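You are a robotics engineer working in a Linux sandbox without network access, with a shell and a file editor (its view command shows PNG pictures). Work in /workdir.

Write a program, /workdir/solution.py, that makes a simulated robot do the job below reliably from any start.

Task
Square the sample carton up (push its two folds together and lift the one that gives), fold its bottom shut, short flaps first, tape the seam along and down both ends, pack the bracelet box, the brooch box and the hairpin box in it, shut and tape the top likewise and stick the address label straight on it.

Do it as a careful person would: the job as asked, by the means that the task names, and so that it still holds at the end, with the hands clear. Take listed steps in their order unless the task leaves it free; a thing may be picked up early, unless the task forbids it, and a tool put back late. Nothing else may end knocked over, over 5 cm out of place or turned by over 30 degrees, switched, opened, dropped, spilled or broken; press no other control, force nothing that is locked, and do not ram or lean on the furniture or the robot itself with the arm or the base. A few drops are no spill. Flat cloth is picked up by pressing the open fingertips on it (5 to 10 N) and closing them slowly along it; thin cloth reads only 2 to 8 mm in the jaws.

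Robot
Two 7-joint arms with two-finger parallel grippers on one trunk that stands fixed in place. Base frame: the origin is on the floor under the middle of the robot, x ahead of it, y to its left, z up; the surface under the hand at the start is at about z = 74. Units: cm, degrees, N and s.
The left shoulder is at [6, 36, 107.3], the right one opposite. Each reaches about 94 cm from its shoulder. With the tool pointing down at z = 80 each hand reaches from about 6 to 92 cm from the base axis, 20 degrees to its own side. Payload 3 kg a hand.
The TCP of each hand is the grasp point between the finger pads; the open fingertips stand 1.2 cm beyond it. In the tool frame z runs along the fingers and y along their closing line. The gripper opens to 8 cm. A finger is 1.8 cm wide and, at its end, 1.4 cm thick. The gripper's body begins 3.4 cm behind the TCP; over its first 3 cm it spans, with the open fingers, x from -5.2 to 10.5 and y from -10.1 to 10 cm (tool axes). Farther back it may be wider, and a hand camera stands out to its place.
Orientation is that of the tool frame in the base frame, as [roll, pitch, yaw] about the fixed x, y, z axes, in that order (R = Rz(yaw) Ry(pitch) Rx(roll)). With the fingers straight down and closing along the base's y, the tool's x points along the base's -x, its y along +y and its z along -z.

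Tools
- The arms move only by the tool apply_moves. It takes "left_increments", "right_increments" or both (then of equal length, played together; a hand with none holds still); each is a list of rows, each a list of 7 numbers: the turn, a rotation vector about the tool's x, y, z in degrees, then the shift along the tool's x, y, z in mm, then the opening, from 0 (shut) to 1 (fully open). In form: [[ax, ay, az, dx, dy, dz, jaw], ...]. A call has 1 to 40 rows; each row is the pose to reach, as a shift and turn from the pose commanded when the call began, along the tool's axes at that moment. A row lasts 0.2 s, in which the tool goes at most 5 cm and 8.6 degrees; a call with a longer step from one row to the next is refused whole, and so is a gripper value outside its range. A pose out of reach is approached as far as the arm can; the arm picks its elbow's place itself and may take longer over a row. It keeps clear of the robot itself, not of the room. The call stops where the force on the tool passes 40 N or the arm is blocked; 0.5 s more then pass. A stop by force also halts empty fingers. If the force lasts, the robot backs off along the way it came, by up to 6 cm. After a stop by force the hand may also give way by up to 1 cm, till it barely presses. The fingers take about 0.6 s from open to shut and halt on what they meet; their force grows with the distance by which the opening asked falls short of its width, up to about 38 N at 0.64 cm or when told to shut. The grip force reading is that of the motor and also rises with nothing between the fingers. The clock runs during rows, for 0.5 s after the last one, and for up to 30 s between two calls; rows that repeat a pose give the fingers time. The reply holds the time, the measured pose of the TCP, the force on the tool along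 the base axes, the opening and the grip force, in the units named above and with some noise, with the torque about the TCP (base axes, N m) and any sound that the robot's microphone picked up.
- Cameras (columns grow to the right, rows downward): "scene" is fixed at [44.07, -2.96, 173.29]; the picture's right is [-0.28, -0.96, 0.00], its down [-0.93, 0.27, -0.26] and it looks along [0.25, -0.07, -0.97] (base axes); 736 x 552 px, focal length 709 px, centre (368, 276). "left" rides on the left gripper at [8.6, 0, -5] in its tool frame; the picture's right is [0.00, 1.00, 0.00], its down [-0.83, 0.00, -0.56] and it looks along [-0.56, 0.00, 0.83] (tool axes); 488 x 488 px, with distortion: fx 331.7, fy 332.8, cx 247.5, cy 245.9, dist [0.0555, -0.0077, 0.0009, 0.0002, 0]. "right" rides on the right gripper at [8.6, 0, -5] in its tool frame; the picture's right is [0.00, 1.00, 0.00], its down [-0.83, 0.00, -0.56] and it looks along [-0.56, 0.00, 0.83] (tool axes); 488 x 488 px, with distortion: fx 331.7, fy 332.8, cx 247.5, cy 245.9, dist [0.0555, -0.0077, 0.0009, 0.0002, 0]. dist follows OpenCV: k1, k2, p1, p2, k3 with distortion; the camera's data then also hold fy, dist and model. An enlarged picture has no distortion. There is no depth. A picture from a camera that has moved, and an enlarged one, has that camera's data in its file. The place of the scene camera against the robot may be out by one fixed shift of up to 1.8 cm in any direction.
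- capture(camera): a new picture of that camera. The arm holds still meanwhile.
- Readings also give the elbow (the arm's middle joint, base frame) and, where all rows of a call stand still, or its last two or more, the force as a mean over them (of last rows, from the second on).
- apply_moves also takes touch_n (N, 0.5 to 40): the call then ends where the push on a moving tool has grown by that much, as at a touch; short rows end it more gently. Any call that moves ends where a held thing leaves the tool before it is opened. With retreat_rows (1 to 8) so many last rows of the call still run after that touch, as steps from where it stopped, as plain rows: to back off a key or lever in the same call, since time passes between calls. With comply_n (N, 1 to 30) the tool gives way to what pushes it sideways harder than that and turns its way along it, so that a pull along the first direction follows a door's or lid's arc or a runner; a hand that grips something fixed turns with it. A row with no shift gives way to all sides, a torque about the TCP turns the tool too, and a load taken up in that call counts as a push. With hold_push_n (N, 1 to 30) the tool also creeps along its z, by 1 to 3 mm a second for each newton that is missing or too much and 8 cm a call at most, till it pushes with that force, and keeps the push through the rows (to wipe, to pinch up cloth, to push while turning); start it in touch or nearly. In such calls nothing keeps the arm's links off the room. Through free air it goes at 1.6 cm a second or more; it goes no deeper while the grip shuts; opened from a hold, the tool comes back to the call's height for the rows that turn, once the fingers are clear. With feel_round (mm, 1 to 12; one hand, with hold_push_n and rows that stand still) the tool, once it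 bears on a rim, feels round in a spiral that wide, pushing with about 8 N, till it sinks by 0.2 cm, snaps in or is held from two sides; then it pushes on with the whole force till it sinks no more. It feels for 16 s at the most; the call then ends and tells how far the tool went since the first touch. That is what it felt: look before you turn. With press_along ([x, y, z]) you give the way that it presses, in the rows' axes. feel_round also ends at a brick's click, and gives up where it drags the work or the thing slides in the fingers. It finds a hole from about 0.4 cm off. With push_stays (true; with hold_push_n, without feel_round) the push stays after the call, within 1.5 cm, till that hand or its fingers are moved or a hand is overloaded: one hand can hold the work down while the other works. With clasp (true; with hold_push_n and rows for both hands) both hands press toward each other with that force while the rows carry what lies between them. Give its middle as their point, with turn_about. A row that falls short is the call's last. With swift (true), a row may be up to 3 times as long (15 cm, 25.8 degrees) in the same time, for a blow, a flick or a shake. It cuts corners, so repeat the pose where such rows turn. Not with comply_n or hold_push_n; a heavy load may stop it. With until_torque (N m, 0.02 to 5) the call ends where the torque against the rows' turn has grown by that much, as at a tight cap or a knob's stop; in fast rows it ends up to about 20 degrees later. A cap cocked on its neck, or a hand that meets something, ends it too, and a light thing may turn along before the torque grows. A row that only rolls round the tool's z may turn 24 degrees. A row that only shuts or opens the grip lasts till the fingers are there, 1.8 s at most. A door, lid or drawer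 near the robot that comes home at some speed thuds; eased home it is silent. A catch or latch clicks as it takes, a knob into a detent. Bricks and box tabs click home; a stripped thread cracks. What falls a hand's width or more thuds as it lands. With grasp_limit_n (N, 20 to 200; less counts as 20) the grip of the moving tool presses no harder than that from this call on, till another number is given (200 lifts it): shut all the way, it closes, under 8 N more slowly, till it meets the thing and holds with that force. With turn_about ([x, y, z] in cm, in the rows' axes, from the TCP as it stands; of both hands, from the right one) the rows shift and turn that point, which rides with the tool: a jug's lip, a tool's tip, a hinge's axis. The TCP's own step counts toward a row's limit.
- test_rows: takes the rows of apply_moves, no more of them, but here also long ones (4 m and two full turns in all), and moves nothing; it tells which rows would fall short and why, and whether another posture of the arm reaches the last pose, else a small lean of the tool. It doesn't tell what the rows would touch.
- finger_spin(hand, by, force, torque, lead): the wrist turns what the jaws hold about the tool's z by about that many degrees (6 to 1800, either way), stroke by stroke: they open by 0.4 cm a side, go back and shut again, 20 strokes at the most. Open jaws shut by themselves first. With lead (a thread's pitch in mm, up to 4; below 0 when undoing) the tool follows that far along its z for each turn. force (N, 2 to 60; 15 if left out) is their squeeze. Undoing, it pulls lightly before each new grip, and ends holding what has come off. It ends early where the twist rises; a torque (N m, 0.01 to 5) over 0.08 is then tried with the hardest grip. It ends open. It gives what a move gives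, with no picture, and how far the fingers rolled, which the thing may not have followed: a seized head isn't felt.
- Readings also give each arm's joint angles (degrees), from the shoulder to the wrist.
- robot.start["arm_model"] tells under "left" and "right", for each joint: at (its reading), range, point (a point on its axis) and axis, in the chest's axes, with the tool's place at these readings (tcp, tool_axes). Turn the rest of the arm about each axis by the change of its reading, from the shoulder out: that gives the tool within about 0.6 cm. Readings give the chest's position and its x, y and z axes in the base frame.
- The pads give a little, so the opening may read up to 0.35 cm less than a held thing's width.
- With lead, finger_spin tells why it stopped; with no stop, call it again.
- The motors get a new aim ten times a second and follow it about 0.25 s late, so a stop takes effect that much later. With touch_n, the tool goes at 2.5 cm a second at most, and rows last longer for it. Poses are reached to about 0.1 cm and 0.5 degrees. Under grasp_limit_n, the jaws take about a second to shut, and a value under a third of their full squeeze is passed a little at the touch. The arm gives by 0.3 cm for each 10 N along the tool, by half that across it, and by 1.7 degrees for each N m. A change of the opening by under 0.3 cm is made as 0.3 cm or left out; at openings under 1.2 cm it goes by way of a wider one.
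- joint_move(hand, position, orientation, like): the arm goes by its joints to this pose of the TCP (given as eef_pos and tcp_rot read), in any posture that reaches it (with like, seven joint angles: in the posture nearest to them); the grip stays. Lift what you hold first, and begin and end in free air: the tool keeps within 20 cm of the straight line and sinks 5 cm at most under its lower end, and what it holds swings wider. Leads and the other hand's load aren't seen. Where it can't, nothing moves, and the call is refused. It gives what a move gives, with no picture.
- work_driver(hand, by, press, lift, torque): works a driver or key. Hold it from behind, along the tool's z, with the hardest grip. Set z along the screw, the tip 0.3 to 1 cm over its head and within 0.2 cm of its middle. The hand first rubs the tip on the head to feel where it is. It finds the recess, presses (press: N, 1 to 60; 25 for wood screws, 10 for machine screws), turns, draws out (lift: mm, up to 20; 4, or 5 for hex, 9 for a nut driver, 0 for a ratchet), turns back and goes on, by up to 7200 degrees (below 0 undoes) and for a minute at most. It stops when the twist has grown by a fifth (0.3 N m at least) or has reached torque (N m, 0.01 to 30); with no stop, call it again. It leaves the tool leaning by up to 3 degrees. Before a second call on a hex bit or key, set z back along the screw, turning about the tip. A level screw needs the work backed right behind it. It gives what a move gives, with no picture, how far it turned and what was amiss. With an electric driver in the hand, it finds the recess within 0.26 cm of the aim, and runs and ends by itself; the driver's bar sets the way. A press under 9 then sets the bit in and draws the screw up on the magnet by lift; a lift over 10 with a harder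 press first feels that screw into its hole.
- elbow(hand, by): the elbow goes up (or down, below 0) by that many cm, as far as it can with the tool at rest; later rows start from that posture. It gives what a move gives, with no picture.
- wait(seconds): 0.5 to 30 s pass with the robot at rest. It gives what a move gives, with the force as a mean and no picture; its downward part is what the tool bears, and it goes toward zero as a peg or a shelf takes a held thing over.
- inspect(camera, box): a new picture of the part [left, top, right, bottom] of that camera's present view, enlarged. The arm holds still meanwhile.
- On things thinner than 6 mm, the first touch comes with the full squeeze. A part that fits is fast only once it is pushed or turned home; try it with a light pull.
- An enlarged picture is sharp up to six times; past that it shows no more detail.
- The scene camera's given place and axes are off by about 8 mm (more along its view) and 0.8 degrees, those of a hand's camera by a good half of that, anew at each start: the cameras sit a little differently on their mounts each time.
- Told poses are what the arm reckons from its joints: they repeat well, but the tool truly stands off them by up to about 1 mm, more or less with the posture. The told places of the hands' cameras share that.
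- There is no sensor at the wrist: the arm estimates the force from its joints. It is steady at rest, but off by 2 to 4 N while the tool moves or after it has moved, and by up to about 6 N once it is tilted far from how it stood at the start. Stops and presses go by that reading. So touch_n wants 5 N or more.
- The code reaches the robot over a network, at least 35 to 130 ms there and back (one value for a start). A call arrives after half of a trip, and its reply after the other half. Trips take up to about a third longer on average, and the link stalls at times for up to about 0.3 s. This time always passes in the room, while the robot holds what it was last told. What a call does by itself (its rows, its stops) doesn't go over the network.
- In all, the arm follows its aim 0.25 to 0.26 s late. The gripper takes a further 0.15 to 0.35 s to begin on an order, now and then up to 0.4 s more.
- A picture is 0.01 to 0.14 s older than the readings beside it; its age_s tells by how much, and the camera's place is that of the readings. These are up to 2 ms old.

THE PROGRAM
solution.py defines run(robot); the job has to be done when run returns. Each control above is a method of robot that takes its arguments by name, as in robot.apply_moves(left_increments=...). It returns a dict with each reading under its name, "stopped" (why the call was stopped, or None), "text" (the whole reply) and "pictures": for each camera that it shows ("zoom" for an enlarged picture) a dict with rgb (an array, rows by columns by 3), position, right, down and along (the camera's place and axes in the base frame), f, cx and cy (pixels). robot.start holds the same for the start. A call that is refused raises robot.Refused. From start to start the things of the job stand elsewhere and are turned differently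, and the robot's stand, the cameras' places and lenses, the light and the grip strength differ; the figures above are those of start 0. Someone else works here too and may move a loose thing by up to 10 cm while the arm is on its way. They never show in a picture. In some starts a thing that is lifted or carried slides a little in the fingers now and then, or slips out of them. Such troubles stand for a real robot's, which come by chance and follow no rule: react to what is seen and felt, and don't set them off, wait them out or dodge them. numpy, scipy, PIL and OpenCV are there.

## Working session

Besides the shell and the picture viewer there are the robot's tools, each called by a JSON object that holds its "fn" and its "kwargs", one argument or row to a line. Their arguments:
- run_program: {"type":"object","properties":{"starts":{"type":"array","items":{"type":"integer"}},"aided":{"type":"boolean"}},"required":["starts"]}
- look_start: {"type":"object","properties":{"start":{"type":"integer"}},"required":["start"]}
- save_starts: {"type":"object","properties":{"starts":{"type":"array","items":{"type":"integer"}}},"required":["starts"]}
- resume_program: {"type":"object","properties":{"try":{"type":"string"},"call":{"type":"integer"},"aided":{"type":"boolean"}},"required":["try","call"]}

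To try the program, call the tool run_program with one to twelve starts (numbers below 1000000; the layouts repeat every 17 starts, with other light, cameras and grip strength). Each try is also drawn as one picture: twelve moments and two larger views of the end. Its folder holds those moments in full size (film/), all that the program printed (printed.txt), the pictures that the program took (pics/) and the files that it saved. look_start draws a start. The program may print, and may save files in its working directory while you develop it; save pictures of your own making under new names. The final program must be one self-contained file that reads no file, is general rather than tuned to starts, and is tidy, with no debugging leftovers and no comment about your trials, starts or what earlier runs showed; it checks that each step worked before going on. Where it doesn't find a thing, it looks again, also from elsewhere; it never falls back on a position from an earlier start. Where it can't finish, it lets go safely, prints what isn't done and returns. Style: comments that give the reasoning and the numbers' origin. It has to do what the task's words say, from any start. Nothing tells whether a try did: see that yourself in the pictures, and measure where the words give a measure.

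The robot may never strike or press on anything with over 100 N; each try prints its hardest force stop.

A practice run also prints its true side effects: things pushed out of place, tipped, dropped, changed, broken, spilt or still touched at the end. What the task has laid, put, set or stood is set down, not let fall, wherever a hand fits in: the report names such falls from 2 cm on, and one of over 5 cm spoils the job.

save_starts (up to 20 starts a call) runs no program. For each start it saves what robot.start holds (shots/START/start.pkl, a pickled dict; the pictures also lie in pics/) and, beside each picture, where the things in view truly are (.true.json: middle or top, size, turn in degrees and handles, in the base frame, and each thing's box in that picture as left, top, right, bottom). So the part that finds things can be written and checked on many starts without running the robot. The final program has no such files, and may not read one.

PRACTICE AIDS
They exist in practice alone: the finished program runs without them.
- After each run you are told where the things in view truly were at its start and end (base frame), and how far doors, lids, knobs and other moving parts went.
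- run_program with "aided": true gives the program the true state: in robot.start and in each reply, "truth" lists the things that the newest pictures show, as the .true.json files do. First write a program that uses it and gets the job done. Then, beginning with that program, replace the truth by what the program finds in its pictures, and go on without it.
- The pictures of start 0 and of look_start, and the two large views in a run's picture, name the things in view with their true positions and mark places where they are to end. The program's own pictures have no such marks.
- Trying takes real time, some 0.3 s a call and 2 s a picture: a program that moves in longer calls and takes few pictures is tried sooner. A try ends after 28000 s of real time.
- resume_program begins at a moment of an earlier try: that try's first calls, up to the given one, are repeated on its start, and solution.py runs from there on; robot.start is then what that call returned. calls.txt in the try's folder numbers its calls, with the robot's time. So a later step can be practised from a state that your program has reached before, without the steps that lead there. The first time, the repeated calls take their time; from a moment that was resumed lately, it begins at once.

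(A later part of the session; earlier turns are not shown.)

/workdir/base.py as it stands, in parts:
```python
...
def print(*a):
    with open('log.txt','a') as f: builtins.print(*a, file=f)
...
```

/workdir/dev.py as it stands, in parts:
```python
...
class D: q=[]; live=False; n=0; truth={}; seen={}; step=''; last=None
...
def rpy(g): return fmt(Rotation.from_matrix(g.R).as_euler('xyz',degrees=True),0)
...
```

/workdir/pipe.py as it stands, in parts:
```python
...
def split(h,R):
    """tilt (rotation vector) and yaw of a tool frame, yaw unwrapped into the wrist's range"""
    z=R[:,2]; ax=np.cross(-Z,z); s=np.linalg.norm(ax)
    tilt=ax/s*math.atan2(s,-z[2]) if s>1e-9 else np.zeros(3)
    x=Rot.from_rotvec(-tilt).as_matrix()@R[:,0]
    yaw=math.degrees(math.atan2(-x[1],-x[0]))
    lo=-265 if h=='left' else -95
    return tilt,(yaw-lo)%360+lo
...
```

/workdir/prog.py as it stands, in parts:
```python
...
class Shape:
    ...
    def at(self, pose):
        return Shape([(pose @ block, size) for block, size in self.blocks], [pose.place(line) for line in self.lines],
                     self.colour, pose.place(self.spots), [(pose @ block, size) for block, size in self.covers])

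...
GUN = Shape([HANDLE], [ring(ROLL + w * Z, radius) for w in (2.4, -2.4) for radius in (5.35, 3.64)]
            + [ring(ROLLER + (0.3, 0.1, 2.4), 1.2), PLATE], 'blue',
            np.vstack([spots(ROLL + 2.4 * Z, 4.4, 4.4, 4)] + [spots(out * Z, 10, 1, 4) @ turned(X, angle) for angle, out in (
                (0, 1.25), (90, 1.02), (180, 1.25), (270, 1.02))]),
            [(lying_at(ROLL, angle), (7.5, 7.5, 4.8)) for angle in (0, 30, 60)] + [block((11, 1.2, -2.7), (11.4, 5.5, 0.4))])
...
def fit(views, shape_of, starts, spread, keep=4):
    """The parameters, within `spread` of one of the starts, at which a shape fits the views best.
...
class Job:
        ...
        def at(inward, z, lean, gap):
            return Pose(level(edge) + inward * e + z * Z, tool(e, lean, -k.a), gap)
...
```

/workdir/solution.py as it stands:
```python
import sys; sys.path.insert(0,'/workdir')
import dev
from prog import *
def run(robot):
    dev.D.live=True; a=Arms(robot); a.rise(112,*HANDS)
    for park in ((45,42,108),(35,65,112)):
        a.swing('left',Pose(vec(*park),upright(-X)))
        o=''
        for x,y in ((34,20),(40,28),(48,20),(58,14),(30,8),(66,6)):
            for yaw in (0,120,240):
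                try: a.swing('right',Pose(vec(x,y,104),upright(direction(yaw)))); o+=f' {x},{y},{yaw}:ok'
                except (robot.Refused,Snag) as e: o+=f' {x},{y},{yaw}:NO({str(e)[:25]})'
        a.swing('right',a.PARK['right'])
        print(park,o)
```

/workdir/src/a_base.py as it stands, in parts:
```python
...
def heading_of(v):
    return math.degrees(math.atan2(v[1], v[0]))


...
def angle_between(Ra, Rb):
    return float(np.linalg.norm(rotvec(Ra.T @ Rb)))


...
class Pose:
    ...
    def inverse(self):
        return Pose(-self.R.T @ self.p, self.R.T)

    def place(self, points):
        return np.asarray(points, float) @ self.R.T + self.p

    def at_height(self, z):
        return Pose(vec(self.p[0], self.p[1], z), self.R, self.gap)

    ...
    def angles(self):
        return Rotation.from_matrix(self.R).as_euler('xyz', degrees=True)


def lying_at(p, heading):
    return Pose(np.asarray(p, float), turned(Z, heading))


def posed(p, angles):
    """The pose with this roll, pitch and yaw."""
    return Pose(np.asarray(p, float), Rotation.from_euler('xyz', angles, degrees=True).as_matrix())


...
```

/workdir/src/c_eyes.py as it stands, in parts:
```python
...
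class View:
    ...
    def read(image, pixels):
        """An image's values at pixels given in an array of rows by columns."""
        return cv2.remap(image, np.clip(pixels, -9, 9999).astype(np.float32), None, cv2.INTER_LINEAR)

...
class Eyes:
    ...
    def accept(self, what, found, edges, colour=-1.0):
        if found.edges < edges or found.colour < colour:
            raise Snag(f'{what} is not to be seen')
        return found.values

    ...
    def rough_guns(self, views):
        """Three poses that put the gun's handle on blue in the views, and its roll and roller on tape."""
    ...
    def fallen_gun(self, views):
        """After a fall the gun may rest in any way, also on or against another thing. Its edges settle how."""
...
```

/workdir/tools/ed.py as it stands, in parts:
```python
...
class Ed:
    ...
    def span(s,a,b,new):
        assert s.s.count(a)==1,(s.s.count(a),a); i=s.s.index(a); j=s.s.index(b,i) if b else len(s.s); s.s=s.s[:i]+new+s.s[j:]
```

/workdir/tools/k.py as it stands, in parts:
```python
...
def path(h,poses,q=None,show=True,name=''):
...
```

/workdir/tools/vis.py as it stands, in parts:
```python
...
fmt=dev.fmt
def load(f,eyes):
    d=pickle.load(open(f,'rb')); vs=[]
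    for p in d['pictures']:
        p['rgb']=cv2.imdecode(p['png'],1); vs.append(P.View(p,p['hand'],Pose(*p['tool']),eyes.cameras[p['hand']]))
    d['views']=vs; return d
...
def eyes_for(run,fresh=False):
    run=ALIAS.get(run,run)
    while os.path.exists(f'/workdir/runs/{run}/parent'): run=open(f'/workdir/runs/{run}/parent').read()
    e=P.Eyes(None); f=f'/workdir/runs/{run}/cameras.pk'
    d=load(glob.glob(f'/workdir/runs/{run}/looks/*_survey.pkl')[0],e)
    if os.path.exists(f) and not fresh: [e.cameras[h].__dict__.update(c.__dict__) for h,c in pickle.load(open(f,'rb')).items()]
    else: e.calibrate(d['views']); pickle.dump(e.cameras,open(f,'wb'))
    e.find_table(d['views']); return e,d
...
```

```bash
cd /workdir; cat dev.py; cat drops.py; cat tools/vis.py tools/full.sh tools/res.sh tools/drop.sh tools/bad.sh tools/story.sh tools/ed.py; nproc
```

```text
"""dev driver: logging, comparison with truth, dumps, resume"""
import sys, pickle, os, traceback, time, builtins
sys.path.insert(0,'/workdir')
src=''.join(open(f'/workdir/src/{f}').read() for f in sorted(os.listdir('/workdir/src')) if f.endswith('.py'))
if not os.path.exists('/workdir/prog.py') or open('/workdir/prog.py').read()!=src: open('/workdir/prog.py','w').write(src)
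import prog as P
from prog import *
np.set_printoptions(precision=2, suppress=True, linewidth=150)
class D: q=[]; live=False; n=0; truth={}; seen={}; step=''; last=None
def log(*a):
    if D.live:
        with open('log.txt','a') as f: builtins.print(*a, file=f)
def fmt(v,n=1): return '['+' '.join(f'{x:.{n}f}' for x in v)+']'
WATCH=('blue tape gun','label feeder','bracelet box','brooch box','hairpin box','sample carton')
def note(rep):
    for t in rep.get('truth') or []:
        k=t['name'].replace('sample carton ',''); old=D.truth.get(k)
        if k in WATCH and old and np.linalg.norm(np.subtract(t['centre'],old['centre']))>1.5: log(f"#  moved {k} {fmt(old['centre'])} y{old['yaw']:.0f} (#{D.seen[k]}) -> {fmt(t['centre'])} y{t['yaw']:.0f} t{t['tilt']}")
        D.truth[k]=t; D.seen[k]=D.n
_call=P.Arms.call
def call(self,control,**kw):
    D.n+=1
    try: rep=_call(self,control,**kw)
    except self.robot.Refused as e: log(f'#{D.n} REFUSED {control}',e); D.n-=1; raise
    if control in ('apply_moves','joint_move','wait','elbow'):
        hs=[h for h in HANDS if h+'_increments' in kw or kw.get('hand')==h] or HANDS
        o=''
        for h in hs:
            o+=f" {h[0].upper()}{fmt(self.pose(h).p)} F{fmt(self.force(h),0)} w{self.width(h):.1f}"+(f"/{rep[h+'_grip_force']:.0f}" if rep[h+'_grip_force']>3 else '')
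            q=np.array(rep[h+'_joint angles']); lo=np.array([-164,-99,-164,6,-164,-33,-209]); hi=np.array([164,99,164,174,164,179,119])
            if control in ('joint_move','elbow') or np.minimum(q-lo,hi-q).min()<8 or (D.q and h in D.q): o+=' q'+fmt(q,0)+f" el{rep[h+'_elbow'][2]:.0f}"
        extra=[l[:170] for l in rep['text'].split('\n') if not l.startswith(('left_','right_','clock','chest','left joints','right joints','stop','truth'))]
        log(f"#{D.n} {control[0]}{o}",(rep['stopped'] or '')[8:110],*extra)
    note(rep)
    return rep
P.Arms.call=call
def fresh(k): return D.seen.get(k,-9)>=D.n-3
def tpose(t,off=0): return lying_at(t['centre'],t['yaw']+off)
def true_box(name,guess=None): return tpose(D.truth[name+' box'],90)
def true_gun():
    t=D.truth['blue tape gun']; h,c=vec(*t['handles'][0]),vec(*t['centre']); yaw=t['yaw']; best=None
    for pitch in range(-60,61):
        for sg in (1,-1):
            cr=cosd(t['tilt'])/cosd(pitch)
            if abs(cr)>1.002: continue
            R=turned(Z,yaw)@turned(Y,pitch)@turned(X,sg*math.degrees(math.acos(np.clip(cr,-1,1)))); e=np.linalg.norm(h+R@vec(9.3,1.7,0)-c)
            e+=max(0,73.7-min((h+R@p)[2]-r for p,r in ((ROLLER,1.2),(vec(-5.7,0,0),1))))
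            if best is None or e<best[0]: best=e,R
    return Pose(h,best[1])
def rpy(g): return fmt(Rotation.from_matrix(g.R).as_euler('xyz',degrees=True),0)
def true_held(tl):
    t=D.truth['blue tape gun']; h,c=tl.inverse().place([t['handles'][0],t['centre']]); u=unit((c-h)*(1,0,1)); v=-Y
    return Pose((h+c-9.3*u)/2*(1,0,1),np.column_stack([u,v,np.cross(u,v)])).inverse()
def true_label(): return tpose(D.truth['address label'],90)
def true_carton(g):
    t=D.truth['sample carton']; a=direction(t['yaw']); n=np.cross(Z,a)
    sk=[(D.seen[k],v(D.truth[k]['now'])) for k,v in (('left wall',lambda x:x),('right wall',lambda x:x),('back wall',lambda x:180-x)) if k in D.truth]
    sk=max(sk)[1] if sk else 2
    c=level(t['centre'])
    if g.stage=='lying': return replace(g,c=c+7.5*cosd(sk)*a,heading=t['yaw'],skew=sk)
    w='bottom' if g.stage=='bottom up' else 'top'
    names=dict(left='left',right='right',near='front',far='back') if w=='bottom' else dict(left='left',right='right',near='back',far='front')
    fl={s:(D.truth[f'{k} {w} flap']['now'] if fresh(f'{k} {w} flap') else g.flaps[s]) for s,k in names.items()}
    if w=='bottom': c=c+7.5*direction(t['yaw']+sk)+0.18*n
    else: sk=180-sk; c=c-7.5*direction(t['yaw']+sk)-0.18*n
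    return replace(g,c=c,heading=t['yaw'],skew=sk,flaps=fl)
def show(k): return f"{k.stage[:3]} {fmt(k.c[:2])} h{k.heading:.1f} sk{k.skew:.0f} "+' '.join(f'{s[0]}{v:.0f}' for s,v in k.flaps.items() if k.stage!='lying')
def dump(kind,views,**kw):
    if not D.live: return
    ps=[]
    for v in views:
        d=dict(v.data); d['png']=cv2.imencode('.png',d.pop('rgb'))[1]; d.pop('truth',None); ps.append(d)
    os.makedirs('looks',exist_ok=True)
    pickle.dump(dict(kind=kind,step=D.step,pictures=ps,truth={k:v for k,v in D.truth.items() if fresh(k)},**kw),open(f'looks/{D.n:04d}_{kind}.pkl','wb'))
_vi=P.View.__init__
def vi(self,picture,hand,tl,cam): _vi(self,picture,hand,tl,cam); self.data={**picture,'hand':hand,'tool':(tl.p,tl.R,tl.gap)}
P.View.__init__=vi
_acc=P.Eyes.accept
def acc(self,what,found,*a): D.last=found; return _acc(self,what,found,*a)
P.Eyes.accept=acc
def tell(what,p,truth,key,period=360,more=''):
    o=f'e{D.last.edges:.2f} c{D.last.colour:.2f}'; bad=False
    try:
        t=truth(); t=lying_at(t.c,t.heading) if isinstance(t,Carton) else t
        d=(t.R.T@(p.p-t.p))[:2]; a=wrap(p.heading-t.heading,period); bad=fresh(key) and (np.abs(d).max()>0.6 or abs(a)>2.5)
        o=f"err{fmt(d)} {a:.1f} "+o+('' if fresh(key) else ' stale')+(f" tilt{D.truth[key]['tilt']}" if D.truth[key]['tilt'] not in(0,90,180) else '')
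    except KeyError: pass
    log('!!' if bad else '  ',what,o,more)
def guarded(f):
    def g(self,*a,**k):
        try: return f(self,*a,**k)
        except Snag as e:
            if f.__name__!='lying_carton' or D.truth.get('sample carton',{'centre':[0,0,0]})['centre'][2]<78: log('!! unseen',e,f'e{D.last.edges:.2f} c{D.last.colour:.2f} #{D.n}' if D.last else '')
            raise
    return g
def T(f):
    try: return f()
    except KeyError: return None
class Eyes2(P.Eyes):
    def calibrate(self,views):
        dump('survey',views); pickle.dump(D.truth,open('looks/survey_truth.pk','wb')); super().calibrate(views); pickle.dump(self.cameras,open('cameras.pk','wb'))
    @guarded
    def gun(self,views,guess=None):
        t=T(true_gun); dump('gun' if guess else 'stock',views,guess=guess,true=t)
        r=super().gun(views,guess); tell(f'gun {fmt(r.p[:2])} {rpy(r)}',r,true_gun,'blue tape gun'); return r
    @guarded
    def fallen_gun(self,views):
        t=T(true_gun); dump('stock',views,guess=None,true=t)
        if t: log('   true gun',fmt(t.p),rpy(t),'' if fresh('blue tape gun') else 'stale')
        r=super().fallen_gun(views); tell(f'gun {fmt(r.p)} {rpy(r)}',r,true_gun,'blue tape gun',more=f's{D.last.score:.0f}'); return r
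    @guarded
    def label(self,views,guess=None):
        if guess: dump('label',views,guess=guess,true=T(true_label))
        r=super().label(views,guess); tell(f'label {fmt(r.p[:2])} {r.heading:.0f}',r,true_label,'address label'); return r
    @guarded
    def box(self,name,views,guess=None,*a):
        if guess: dump('box',views,guess=guess,true=T(lambda:true_box(name)),name=name)
        r=super().box(name,views,guess,*a); tell(f'{name} {fmt(r.p[:2])} {r.heading:.0f}',r,lambda:true_box(name),name+' box',180); return r
    @guarded
    def lying_carton(self,views,skew):
        r=super().lying_carton(views,skew); tell('carton '+show(r),lying_at(r.c,r.heading),lambda:true_carton(r),'sample carton'); return r
    @guarded
    def carton(self,views,guess,loose=()):
        t=T(lambda:true_carton(guess)); dump('carton',views,guess=guess,true=t,loose=loose); r=super().carton(views,guess,loose)
        tell('carton '+show(r),lying_at(r.c,r.heading),lambda:true_carton(r),'sample carton',more='true '+' '.join(f"{(t.skew if n=='skew' else t.flaps[n]):.0f}" for n in loose) if t and loose else ''); return r
    @guarded
    def gun_turn(self,view,hand):
        dump('gunturn',[view],hand=hand,true=T(lambda:true_held(hand))); r=super().gun_turn(view,hand); log(f'   gun turn {r:.1f} e{D.last.edges:.2f}'); return r
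    @guarded
    def gun_slide(self,view,turn):
        t=T(lambda:true_held(view.tool)); dump('gunslide',[view],true=t,turn=turn); s=super().gun_slide(view,turn); r=gun_grip(s,turn); sl=lambda g: math.degrees(math.asin(g.R[0,2]))
        if t: e=t.place(r.inverse().place(ROLLER))-ROLLER
        log('!!' if t and (abs(e[0])>.3 or abs(e[2])>.7) else '  ',f'gun slide {s:.2f} e{D.last.edges:.2f}',round(sl(r),1),*(['true',fmt(t.p,2),round(sl(t),1),'roller err',fmt(e)] if t else [])); return s
    @guarded
    def stuck_label(self,views,guess):
        dump('stuck',views,guess=guess); r=super().stuck_label(views,guess); q=guess.inverse()@r
        tell(f'stuck {fmt(q.p[:2])} {q.heading:.1f}',r,true_label,'address label',180); return r
class Halt(Exception): pass
class Job2(P.Job):
    count=0; until=None; most=99
    def do(self,step):
        pickle.dump(dict(n=D.n,truth=D.truth,seen=D.seen,aim=self.arms.aim,job={k:v for k,v in self.__dict__.items() if k not in('arms','eyes','troubles','until','most','random') and not callable(v)},eyes={k:v for k,v in self.eyes.__dict__.items() if k!='arms'}),open(f'state{self.count}.pk','wb'))
        D.step=step.__name__
        if self.until and D.step==self.until[0]:
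            self.until[1]-=1
            if self.until[1]<=0: raise Halt()
        log(f'STEP {self.count} {D.step} call {D.n}'); self.count+=1
        step()
    def take_stock(self,setbacks):
        if D.resumed: D.resumed=False; return
        D.step='stock'; super().take_stock(max(setbacks,int(self.carton is not None)))
    def let_go(self):
        e=sys.exc_info()[1]; tb=[f for f in traceback.extract_tb(e.__traceback__) if f.filename.endswith('prog.py')]
        log(f'!! SETBACK #{D.n}',str(e)[:140],' '.join(f'{f.name}:{f.lineno}' for f in tb[1:3]))
        self.most-=1
        if self.most<0: raise Halt()
        super().let_go()
    def check_packed(self,name,views):
        dump('packed',views,name=name,carton=self.carton); k=self.carton
        if name+' box' in D.truth:
            t=D.truth[name+' box']; d=vec(*t['centre'])-k.c
            log('   packed',name,round(d@k.a,1),round(d@k.n,1),t['centre'][2],round(wrap(t['yaw']+90-k.heading,180)),t['tilt'])
        super().check_packed(name,views)
def drive(robot,state=None,first=0,until=None,most=3,patch=None,at=None):
    D.live=True; D.n=0; D.truth={}; D.seen={}; D.resumed=bool(state); D.last=None
    job=Job2(robot); job.eyes=Eyes2(job.arms); job.most=most
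    if until: n,_,c=until.partition(':'); job.until=[n,int(c or 1)]
    if state:
        s=pickle.load(open(f'/workdir/runs/{state}/state{first}.pk','rb')); D.n=s['n']; D.truth=s['truth']; D.seen=s['seen']
        job.__dict__.update(s['job']); job.eyes.__dict__.update(s['eyes']); job.arms.aim=s['aim']; pickle.dump(job.eyes.cameras,open('cameras.pk','wb')); open('parent','w').write(state)
    if at: D.n=at; D.resumed=False; job.arms.aim={h:job.arms.pose(h) for h in HANDS}
    note(robot.start)
    if patch: patch(job)
    try:
        job.work(); job.arms.park(*HANDS); log('DONE',D.n,job.left_undone())
    except Halt: log('HALT',D.n)
    except Exception as e: log('!! CRASH',repr(e)[:200],''.join(traceback.format_tb(e.__traceback__)[-3:]))
"""dev: drop the gun on purpose to practise the recovery"""
import dev
from prog import *
from dev import log,fmt,D,Halt
def patch(plan):
    def p(job):
        D.q=[]; todo=list(plan)
        def drop_test():
            what=todo.pop(0); arms=job.arms; k=job.carton; grip=gun_grip(); top=k.rim+0.2
            def roller(s,up,lean=0):
                R = turned(-k.n, lean) @ np.column_stack([-Z, k.a, -k.n]); return Pose(k.c - s * k.a + (top + up) * Z - R @ ROLLER, R) @ grip
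            arms.park('left'); job.take_gun(); arms.shift('right',4.5*Z); legs=job.gun_way(job.gun,grip)
            if len(what)==2: job.carry_gun(legs[:what[0]]+[legs[what[0]][:what[1]]])
            else:
                job.carry_gun(legs); w=[roller(-16,2.5)]
                if what[0]>-11: w+=[roller(min(what[0],3),2.5,min(what[2],20))]
                if what[0]>11: w+=[roller(14,2.5,55)]
                arms.go('right',w+[roller(*what)],settle=2)
            log('!! DROP',what); arms.call('apply_moves',right_increments=[[0,0,0,0,0,0,0.4]]*6); arms.aim['right']=arms.pose('right'); raise Snag('dropped')
        def nxt():
            if not job.gun_ready(): return job.right_gun if job.gun_room(job.gun)>1 else job.free_gun
            if not job.stands_in_place(): return job.slide_carton
            if not todo: raise Halt()
            return drop_test
        job.next_step=nxt; work=job.work
        def w():
            for i in range(3): work()
        job.work=w
        lg=job.let_go
        def let_go():
            import sys
            if 'dropped' in str(sys.exc_info()[1]): job.most+=1
            lg()
        job.let_go=let_go
    return p
import sys,os,pickle,glob,time; sys.path.insert(0,'/workdir')
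import dev
from prog import *
import prog as P
from builtins import print
fmt=dev.fmt
def load(f,eyes):
    d=pickle.load(open(f,'rb')); vs=[]
    for p in d['pictures']:
        p['rgb']=cv2.imdecode(p['png'],1); vs.append(P.View(p,p['hand'],Pose(*p['tool']),eyes.cameras[p['hand']]))
    d['views']=vs; return d
ALIAS={'069_start4':'067_start4','070_start4':'067_start4','073_start4':'067_start4'}
def eyes_for(run,fresh=False):
    run=ALIAS.get(run,run)
    while os.path.exists(f'/workdir/runs/{run}/parent'): run=open(f'/workdir/runs/{run}/parent').read()
    e=P.Eyes(None); f=f'/workdir/runs/{run}/cameras.pk'
    d=load(glob.glob(f'/workdir/runs/{run}/looks/*_survey.pkl')[0],e)
    if os.path.exists(f) and not fresh: [e.cameras[h].__dict__.update(c.__dict__) for h,c in pickle.load(open(f,'rb')).items()]
    else: e.calibrate(d['views']); pickle.dump(e.cameras,open(f,'wb'))
    e.find_table(d['views']); return e,d
def sheet(ims,cols,name='m1',scale=1):
    ims=[np.clip(i,0,255).astype(np.uint8) for i in ims]; h=max(i.shape[0] for i in ims); w=max(i.shape[1] for i in ims)
    ims=[cv2.copyMakeBorder(i,0,h-i.shape[0],0,w-i.shape[1],cv2.BORDER_CONSTANT) for i in ims]
    while len(ims)%cols: ims.append(ims[0]*0)
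    m=np.vstack([np.hstack(ims[i:i+cols]) for i in range(0,len(ims),cols)])
    cv2.imwrite(f'/workdir/view/{name}.jpg',cv2.resize(m,None,fx=scale,fy=scale,interpolation=cv2.INTER_AREA)[...,::-1],[1,90])

def draw(v,shape,colour=(0,255,255),im=None,s=2):
    im=cv2.resize(np.clip(v.rgb*1.2,0,255).astype(np.uint8),None,fx=s,fy=s,interpolation=cv2.INTER_CUBIC) if im is None else im
    a,b=shape.strokes(); ok=~shape.hides((a+b)/2,v.pose.p)
    for p in v.project((a+b)[ok]/2): cv2.circle(im,tuple(np.round(((p+.5)*s-.5)*8).astype(int).clip(-99999,99999).tolist()),10,colour,-1,cv2.LINE_AA,3)
    return im
#!/bin/bash
# full.sh [until[:n]] [most setbacks]
printf "import sys; sys.path.insert(0,'/workdir')\nimport dev\ndef run(robot): dev.drive(robot,until='$1',most=${2:-3})\n" > /workdir/solution.py
cd /workdir; python3 -c "import dev"
#!/bin/bash
# res.sh run step [until] [most]: write a resuming solution.py and tell the call
r=$(basename $(ls -d /workdir/runs/$1 | tail -1))
printf "import sys; sys.path.insert(0,'/workdir')\nimport dev\ndef run(robot): dev.drive(robot,state='$r',first=$2,until='$3',most=${4:-1})\n" > /workdir/solution.py
echo $r $(python3 -c "
import sys,pickle; sys.path.insert(0,'/workdir'); import dev
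print(pickle.load(open('/workdir/runs/$r/state$2.pk','rb'))['n'])")
#!/bin/bash
r=$(basename $(ls -d /workdir/runs/$1* | tail -1))
printf "import sys; sys.path.insert(0,'/workdir')\nimport dev,drops\ndef run(robot): dev.drive(robot,state='$r',first=$2,most=${4:-0},patch=drops.patch($3))\n" > /workdir/solution.py
echo $r $(python3 -c "
import sys,pickle; sys.path.insert(0,'/workdir'); import dev
print(pickle.load(open('/workdir/runs/$r/state$2.pk','rb'))['n'])")
#!/bin/bash
# bad.sh run_glob: only the troubles
for r in $(ls -d /workdir/runs/$1* | sort -V); do echo "== $(basename $r) $(grep -c ^STEP $r/log.txt) steps; $(grep ^STEP $r/log.txt | tail -1); $(tail -1 $r/log.txt | cut -c1-80)"; grep -E "^!!|passed its limit" $r/log.txt | cut -c1-${2:-170} | head -${3:-12}; done
#!/bin/bash
r=$(ls -d /workdir/runs/${1}* | sort -V | tail -1); basename $r; grep -E "^(!!|STEP|HALT|DONE|   true gun|   gun \[|#[0-9]+ REF)" $r/log.txt | grep -v "SETBACK.*dropped" | cut -c1-${3:-130} | head -${2:-70}
"""tiny edit helper: with Ed('d_job') as f: f.sub(a,b)"""
class Ed:
    def __init__(s,n): s.p=n if '/' in n else f'/workdir/src/{n}.py'; s.s=open(s.p).read()
    def __enter__(s): return s
    def __exit__(s,t,*a):
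        if t is None: open(s.p,'w').write(s.s)
    def sub(s,a,b):
        assert s.s.count(a)==1,(s.s.count(a),a); s.s=s.s.replace(a,b)
    def span(s,a,b,new):
        assert s.s.count(a)==1,(s.s.count(a),a); i=s.s.index(a); j=s.s.index(b,i) if b else len(s.s); s.s=s.s[:i]+new+s.s[j:]
2
```

```bash
cd /workdir; cat > tools/t_fallen.py <<'E'
import sys; sys.path.insert(0,'/workdir/tools')
from vis import *
fs=open('view/stocks.txt').read().split(); cache={}
for i in [int(a) for a in sys.argv[1:]] or range(len(fs)):
    f=fs[i]; run=f.split('/')[1]
    if run not in cache: cache[run]=eyes_for(run)[0]
    e=cache[run]; d=load(f,e); vs=d['views']; t=d['true']; t0=time.time()
    if len(sys.argv)>1:
        for g in e.rough_guns(vs): print('   rough',fmt(g.p),fmt(t.inverse().place(g.p),0),f'a{math.degrees(math.acos(g.R[:,0]@t.R[:,0])):.0f}')
    try:
        q=e.fallen_gun(vs); o=fmt(t.inverse().place(q.p))+f' {angle_between(q.R,t.R):.0f}'
    except Snag: o='UNSEEN'
    print(i,len(vs),fmt(t.p,0),dev.rpy(t),o,f'e{dev.D.last.edges:.2f} s{dev.D.last.score:.0f} {time.time()-t0:.0f}s',flush=True)
E
python3 tools/t_fallen.py 0 14
```

```text
   rough [62.8 -28.6 92.0] [-3 1 -2] a15
   rough [62.8 -29.4 92.0] [-4 1 -2] a22
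   rough [93.2 44.0 95.6] [47 -8 58] a93
0 10 [63 -25 92] [90 -14 117] UNSEEN e0.23 s404 5s
   rough [34.1 22.0 76.7] [-1 1 -1] a15
   rough [34.3 21.6 77.0] [-1 1 -1] a21
   rough [37.0 19.8 78.2] [2 2 -1] a23
14 10 [34 20 76] [90 -7 -48] UNSEEN e0.30 s971 4s
```

```bash
cd /workdir; cat > /tmp/t.py <<'E'
import sys; sys.path.insert(0,'/workdir/tools')
from vis import *
fs=open('view/stocks.txt').read().split(); cache={}
for i in (0,14):
    f=fs[i]; run=f.split('/')[1]
    e=eyes_for(run)[0]; d=load(f,e); vs=d['views']; t=d['true']
    sh=lambda values: GUN.at(posed(values[:3], values[3:]))
    r=fit(vs,sh,[(*t.p,*t.angles)],(.5,.5,.5,5,5,5)); print('true',r)
    for g in e.rough_guns(vs):
        r=fit(vs,sh,[(*g.p, roll, *g.angles[1:]) for roll in range(0, 360, 30)], (2, 2, 2, 18, 15, 15), keep=6); print(fmt(g.p),fmt(g.angles,0),fmt(r.values),round(r.score),round(r.edges,2))
        for _ in range(2):
            r=fit(vs,sh,[(*r.values[:3], r.values[3]+roll, *r.values[4:]) for roll in range(0, 360, 30)], (2, 2, 2, 18, 15, 15), keep=6); print('     again',fmt(r.values),round(r.score),round(r.edges,2))
E
python3 /tmp/t.py
```

```text
true Fit(values=array([ 62.82, -24.67,  90.62,  89.04, -15.32, 117.74]), score=np.float64(371.98080804559584), edges=np.float64(0.3361542501038927), colour=np.float64(0.1281802306455833))
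[62.8 -28.6 92.0] [-52 1 112] [64.8 -24.7 88.5 270.8 17.7 89.3] 225 0.18
     again [64.9 -24.7 88.5 269.6 17.9 89.2] 290 0.2
     again [64.7 -24.7 88.5 269.0 17.3 88.8] 295 0.2
[62.8 -29.4 92.0] [39 6 109] [65.3 -28.2 88.8 271.0 19.3 90.8] 404 0.23
     again [65.4 -27.5 89.0 271.5 33.5 91.0] 331 0.22
     again [65.3 -27.2 88.5 271.4 34.6 90.9] 326 0.22
[93.2 44.0 95.6] [-9 17 29] [92.9 44.9 96.1 -3.9 20.7 5.1] 347 0.23
     again [92.3 44.3 96.5 -2.9 20.8 5.7] 364 0.23
     again [92.6 44.6 96.3 -3.0 20.8 5.4] 368 0.24
true Fit(values=array([ 34.44,  20.56,  75.7 ,  89.34,  -6.75, -48.53]), score=np.float64(1248.5439521166084), edges=np.float64(0.444087093191783), colour=np.float64(0.2827883395749123))
[34.1 22.0 76.7] [-128 -22 -46] [34.3 20.8 76.9 271.0 -24.3 -48.1] 971 0.3
     again [34.3 20.8 76.9 270.9 -24.3 -48.2] 971 0.3
     again [34.3 20.9 76.9 271.1 -24.3 -48.2] 971 0.3
[34.3 21.6 77.0] [-115 -28 -44] [34.3 20.8 76.9 271.0 -24.3 -48.2] 970 0.3
     again [34.3 20.9 76.9 270.8 -24.3 -48.2] 970 0.3
     again [34.3 20.8 76.9 270.9 -24.3 -48.2] 970 0.3
[37.0 19.8 78.2] [99 -28 -37] [34.3 20.8 76.9 270.9 -24.3 -48.2] 970 0.3
     again [34.3 20.8 76.9 270.9 -24.3 -48.2] 969 0.3
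     again [34.3 20.8 76.9 270.9 -24.4 -48.2] 970 0.3
```

```bash
cd /workdir; PYTHONPATH=tools python3 - <<'E'
from ed import Ed
with Ed('c_eyes') as f:
    f.span('''        found = max((fit(views, lambda values: GUN.at(posed(values[:3], values[3:])),''','''        return lying_at(gun.at_height(GUN_LEVEL)''','''        # Colours tell where handle and roll are, but hardly how it is turned about the line between them.
        spindle = lying_at(ROLL, heading_of(ROLL))

        def pose_of(values):
            return posed(values[:3], values[3:]) @ spindle.inverse()
        found = max((fit(views, lambda values: GUN.at(pose_of(values)),
                         [(*rough.p, roll, *rough.angles[1:]) for roll in range(0, 360, 30)], (3, 3, 3, 18, 15, 15), keep=6)
                     for rough in (pose @ spindle for pose in self.rough_guns(views))), key=lambda found: found.score)
        # A score of 500 takes two views; in a single one the room can mimic the gun.
        gun = pose_of(self.accept('the tape gun', found, 0.33 if found.score > 500 else 1))
''')
E
python3 tools/t_fallen.py
```

```text
0 10 [63 -25 92] [90 -14 117] [0.1 0.0 0.1] 180 e0.59 s613 3s
1 10 [48 -45 77] [0 0 -56] [0.0 0.0 0.0] 0 e0.56 s2722 5s
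2 10 [76 -44 77] [90 0 124] [-0.0 -0.1 0.0] 180 e0.55 s2410 4s
3 10 [76 -44 77] [-90 -21 124] [-0.0 -0.0 0.1] 0 e0.55 s1953 4s
4 10 [71 -24 77] [0 0 -161] [-0.0 -0.0 0.0] 0 e0.52 s1889 4s
5 10 [73 -31 76] [177 -3 -79] [0.2 0.1 0.1] 1 e0.50 s1639 4s
6 10 [67 -42 77] [180 0 -77] [0.1 0.0 -0.1] 1 e0.56 s2498 4s
7 10 [71 -37 76] [176 -3 -84] [0.2 0.2 0.1] 2 e0.46 s1723 4s
8 10 [56 -67 77] [0 0 20] [-0.0 -0.0 0.0] 0 e0.60 s3930 4s
9 10 [64 -61 76] [177 -3 142] [0.1 -0.1 -0.0] 1 e0.60 s2489 4s
10 10 [53 -52 77] [0 0 -8] [0.0 -0.0 0.0] 0 e0.59 s3245 5s
11 10 [70 -10 77] [0 0 -140] [0.0 -0.1 0.0] 1 e0.44 s1386 4s
12 10 [70 -38 77] [0 0 -138] [0.0 0.0 0.0] 0 e0.59 s2716 4s
13 10 [34 15 76] [90 -7 -55] [-0.1 -0.4 0.3] 14 e0.36 s915 4s
14 10 [34 20 76] [90 -7 -48] [-0.1 -0.1 0.0] 1 e0.45 s1252 4s
15 10 [64 -76 77] [0 0 6] [-0.0 0.0 0.0] 0 e0.69 s2952 4s
16 10 [69 -72 77] [0 0 -6] [-0.1 0.0 0.0] 0 e0.65 s2059 4s
17 10 [67 -25 77] [0 0 -149] [0.1 0.0 0.0] 0 e0.54 s2244 4s
18 10 [62 -37 77] [0 0 -136] [0.1 -0.1 0.0] 0 e0.63 s2757 4s
19 10 [60 -50 77] [0 0 -136] [0.1 0.0 0.0] 0 e0.63 s2872 4s
20 10 [82 -31 78] [-90 -16 -170] [0.1 0.2 0.0] 1 e0.55 s2025 4s
21 10 [77 -39 77] [-90 -21 -176] [0.0 0.2 0.0] 0 e0.58 s2310 4s
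22 10 [68 -58 76] [177 -3 145] [0.0 -0.0 -0.1] 1 e0.61 s2663 4s
23 10 [52 -51 91] [-90 48 -119] [-0.0 -0.1 -0.1] 1 e0.53 s2657 4s
24 10 [75 -28 77] [-90 -21 -107] [-0.1 0.1 -0.1] 1 e0.46 s1306 4s
25 10 [79 -25 77] [-90 -21 -120] [0.1 0.2 0.1] 1 e0.48 s1228 4s
26 10 [80 -32 77] [-90 -21 -119] [-0.0 0.2 -0.2] 1 e0.46 s1303 4s
27 10 [83 -20 77] [-90 -21 -110] [0.1 0.1 -0.3] 1 e0.47 s973 4s
28 10 [86 -15 77] [-90 -21 -114] [0.1 -0.3 -0.8] 3 e0.45 s713 3s
29 10 [84 -10 77] [0 0 -146] [0.2 -0.0 0.0] 1 e0.51 s1186 3s
30 10 [77 -21 77] [0 0 -143] [-0.1 -0.1 0.0] 0 e0.55 s1781 4s
31 10 [74 -34 77] [0 0 -140] [0.0 0.0 0.0] 0 e0.59 s2456 4s
32 10 [67 -46 77] [0 0 -140] [0.0 0.0 0.0] 0 e0.61 s2999 4s
33 10 [54 -50 77] [0 0 -20] [-0.1 0.1 0.0] 0 e0.64 s3410 4s
34 10 [52 -66 77] [0 0 0] [0.0 0.2 0.0] 0 e0.61 s3762 4s
35 10 [83 -59 77] [-90 -21 112] [0.1 0.2 -0.2] 1 e0.58 s2409 4s
36 10 [67 -58 76] [177 -3 85] [0.1 0.0 0.0] 1 e0.63 s2579 4s
37 10 [52 -52 91] [-90 48 -120] [0.1 -0.0 -0.1] 1 e0.51 s2566 4s
```

```bash
cd /workdir; PYTHONPATH=tools python3 - <<'E'
from ed import Ed
with Ed('c_eyes') as f:
    f.span('''        def pose_of(values):
            return posed(values[:3], values[3:]) @ spindle.inverse()''','''        return lying_at(gun.at_height(GUN_LEVEL)''','''        def pose_of(values):
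            return posed(values[:3], values[3:]) @ spindle.inverse()

        def search(starts, spread):
            return fit(views, lambda values: GUN.at(pose_of(values)), starts, spread, keep=6)
        found = max((search([(*rough.p, roll, *rough.angles[1:]) for roll in range(0, 360, 30)], (3, 3, 3, 18, 15, 15))
                     for rough in (pose @ spindle for pose in self.rough_guns(views))), key=lambda found: found.score)
        found = search([found.values], (1, 1, 1, 25, 8, 8))
        # A score of 500 takes two views; in a single one the room can mimic the gun.
        gun = pose_of(self.accept('the tape gun', found, 0.33 if found.score > 500 else 1))
''')
E
python3 tools/t_fallen.py | awk '{print}' | cut -c1-90 | awk '$0 ~ /UNSEEN/ || NR==1 || NR==14 || NR==15 || NR==29 || NR==24'; tools/res.sh 093_start117 9 crease_short_flaps 3; grep -n "^STEP" runs/093_start117/log.txt
```

```text
0 10 [63 -25 92] [90 -14 117] [0.1 -0.0 0.2] 179 e0.60 s615 3s
13 10 [34 15 76] [90 -7 -55] [-0.1 -0.4 0.3] 14 e0.36 s915 4s
14 10 [34 20 76] [90 -7 -48] [-0.1 -0.1 -0.0] 1 e0.45 s1251 4s
23 10 [52 -51 91] [-90 48 -119] [-0.0 -0.1 -0.0] 1 e0.53 s2657 5s
28 10 [86 -15 77] [-90 -21 -114] [0.1 -0.3 -0.7] 3 e0.45 s710 4s
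093_start117 220
16:STEP 0 clear_workplace call 15
34:STEP 1 clear_workplace call 29
51:STEP 2 drag_flat call 43
65:STEP 3 open_tube call 55
84:STEP 4 stand_tube call 75
104:STEP 5 square_up call 91
131:STEP 6 crease_short_flaps call 116
144:STEP 7 tape_seam call 129
209:STEP 8 free_gun call 187
243:STEP 9 right_gun call 220
```

```bash
cd /workdir; PYTHONPATH=tools python3 - <<'E'
from ed import Ed
with Ed('c_eyes') as f:
    f.span('''

        def search(starts, spread):''','''        # A score of 500''','''
        found = max((fit(views, lambda values: GUN.at(pose_of(values)),
                         [(*rough.p, roll, *rough.angles[1:]) for roll in range(0, 360, 30)], (3, 3, 3, 18, 15, 15), keep=6)
                     for rough in (pose @ spindle for pose in self.rough_guns(views))), key=lambda found: found.score)
''')
E
tools/res.sh 093_start117 9 tape_seam 3; cat solution.py
```

```text
093_start117 220
import sys; sys.path.insert(0,'/workdir')
import dev
def run(robot): dev.drive(robot,state='093_start117',first=9,until='tape_seam',most=3)
```

{"fn": "resume_program", "kwargs": {
  "try": "093_start117",
  "call": 220,
  "aided": true
}}

```text
start 117: the program ran to its end; ended at 555 s after 17 calls; force stops 0; side effects: none; picture: runs/095_start117/film.png
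truly, at the start (base frame, cm): sample carton middle [68.3, -8.3, 74.2], turned -91.0 degrees; bracelet box middle [71.2, 10.9, 75.6], turned -99.0 degrees; sample carton inside top [64.1, -8.2, 81.8], turned -91.0 degrees; brooch box middle [53.4, 9.0, 75.8], turned -12.0 degrees; hairpin box middle [68.7, 27.9, 75.5], turned 110.0 degrees; address label middle [86.0, 8.8, 81.5], turned -74.0 degrees; sample carton back bottom flap middle [59.4, -23.1, 75.1], turned to 0.0 degrees (shut 90.0, open 0.0); sample carton back wall middle [68.0, -23.3, 75.1], turned to 178.0 degrees (shut 90.0, open 0.0); sample carton right bottom flap middle [59.7, -26.6, 74.4], turned to -0.0 degrees (shut 90.0, open 0.0); sample carton right wall middle [68.0, -26.8, 74.4], turned to 2.0 degrees (shut 90.0, open 0.0); sample carton back top flap middle [76.7, -23.4, 75.1], turned to 0.0 degrees (shut 90.0, open 0.0); sample carton right top flap middle [76.2, -26.9, 74.4], turned to -0.0 degrees (shut 90.0, open 0.0); sample carton front bottom flap middle [59.7, -8.1, 74.2], turned to 0.0 degrees (shut 90.0, open 0.0); sample carton left bottom flap middle [60.1, -4.6, 74.8], turned to 0.0 degrees (shut 90.0, open 0.0); blue tape gun middle [70.3, -54.0, 76.9], turned 24.0 degrees; sample carton left wall middle [68.3, -4.8, 74.8], turned to 2.0 degrees (shut 90.0, open 0.0)
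truly, at the end (base frame, cm): sample carton middle [47.9, -15.7, 86.4], turned -58.0 degrees; bracelet box middle [49.9, 30.0, 75.6], turned -90.0 degrees; brooch box middle [39.9, 22.1, 75.8], turned 45.0 degrees; hairpin box middle [68.7, 27.9, 75.5], turned 110.0 degrees; address label middle [86.0, 8.8, 81.5], turned -74.0 degrees; blue tape gun middle [62.3, -51.2, 76.9], turned -20.0 degrees; sample carton right top flap middle [60.5, -21.4, 78.2], turned to -0.4 degrees (shut 90.0, open 0.0); sample carton front bottom flap middle [50.5, -14.1, 93.5], turned to 53.5 degrees (shut 90.0, open 0.0); sample carton front top flap middle [48.0, -15.6, 77.8], turned to 1.1 degrees (shut 90.0, open 0.0)
truly, parts that move: sample carton back bottom flap turns from 90 (shut) to 0 (open) degrees: 0 at the start, -6.9 to 90.6 on the way, 53.5 at the end; sample carton back wall turns from 90 (shut) to 0 (open) degrees: 178 at the start, 72.9 to 178 on the way, 92.6 at the end; sample carton right bottom flap turns from 90 (shut) to 0 (open) degrees: -0 at the start, -0.1 to 163.8 on the way, 100.9 at the end; sample carton right wall turns from 90 (shut) to 0 (open) degrees: 2 at the start, 2 to 107.1 on the way, 87.4 at the end; sample carton back top flap turns from 90 (shut) to 0 (open) degrees: 0 at the start, -1 to 1.3 on the way, 1.2 at the end; sample carton right top flap turns from 90 (shut) to 0 (open) degrees: -0 at the start, -0.4 to 0.2 on the way, -0.4 at the end; sample carton front bottom flap turns from 90 (shut) to 0 (open) degrees: 0 at the start, -0.2 to 90.6 on the way, 53.5 at the end; sample carton left bottom flap turns from 90 (shut) to 0 (open) degrees: 0 at the start, 0 to 145.8 on the way, 99.9 at the end
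```

```bash
cd /workdir; cut -c1-150 runs/095_start117/log.txt; tools/res.sh 093_start110 9 tape_seam 4; grep -n "^STEP" runs/093_start110/log.txt | head -12
```

```text
STEP 9 right_gun call 220
#221 j L[45.0 42.0 108.0] F[0 1 -0] w8.0 q[-9 -28 0 145 0 62 -9] el139 
#222 a R[70.0 -49.0 109.7] F[-0 -0 -1] w8.0 
#223 j R[66.6 -61.0 109.8] F[-1 0 -2] w8.0 q[-27 20 2 86 9 76 -112] el134 
#224 a R[66.7 -61.0 89.9] F[-1 0 -0] w4.8 
#225 a R[66.8 -61.0 86.8] F[-2 -0 1] w4.8 
   gun [67.0 -58.0] [180 -4 85] err[-0.2 -0.0] -0.3 e0.61 c0.24 tilt176 
#227 a R[66.7 -61.3 80.4] F[-2 -1 -2] w4.8 
#228 a R[66.7 -61.3 77.0] F[-2 -1 0] w4.8 
#229 a R[66.7 -61.3 75.9] F[-1 -2 -0] w4.8 
#230 a R[66.7 -61.3 75.9] F[-0 -2 0] w2.2/38 
#231 a R[66.7 -61.4 106.3] F[-1 0 -5] w2.2/38 
#  moved blue tape gun [69.7 -48.7 76.7] y84 (#230) -> [69.3 -52.0 97.5] y85 t138
#232 a R[68.5 -55.3 106.2] F[-1 0 -5] w2.2/38 
#  moved blue tape gun [69.3 -52.0 97.5] y85 (#231) -> [63.6 -51.6 94.6] y159 t117
#233 a R[49.6 -48.4 82.0] F[-1 -1 -0] w2.2/38 
#  moved blue tape gun [63.6 -51.6 94.6] y159 (#232) -> [62.5 -51.3 79.4] y-20 t10
#234 a R[49.2 -48.3 77.2] F[-2 -3 4] w2.2/38 
#  moved blue tape gun [62.5 -51.3 79.4] y-20 (#233) -> [62.3 -51.2 76.9] y-20 t0
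#235 a R[49.2 -48.3 77.3] F[-1 -1 -1] w8.0 
#236 a R[56.8 -51.0 92.9] F[-2 -0 -0] w8.0 
   gun [52.9 -49.5] [0 0 -20] err[-0.0 0.1] 0.4 e0.67 c0.49 
HALT 237
093_start110 234
16:STEP 0 clear_workplace call 15
34:STEP 1 clear_workplace call 29
51:STEP 2 clear_workplace call 43
69:STEP 3 drag_flat call 57
92:STEP 4 open_tube call 77
111:STEP 5 stand_tube call 97
131:STEP 6 square_up call 113
158:STEP 7 crease_short_flaps call 138
171:STEP 8 tape_seam call 151
272:STEP 9 free_gun call 234
306:STEP 10 free_gun call 266
340:STEP 11 free_gun call 298
```

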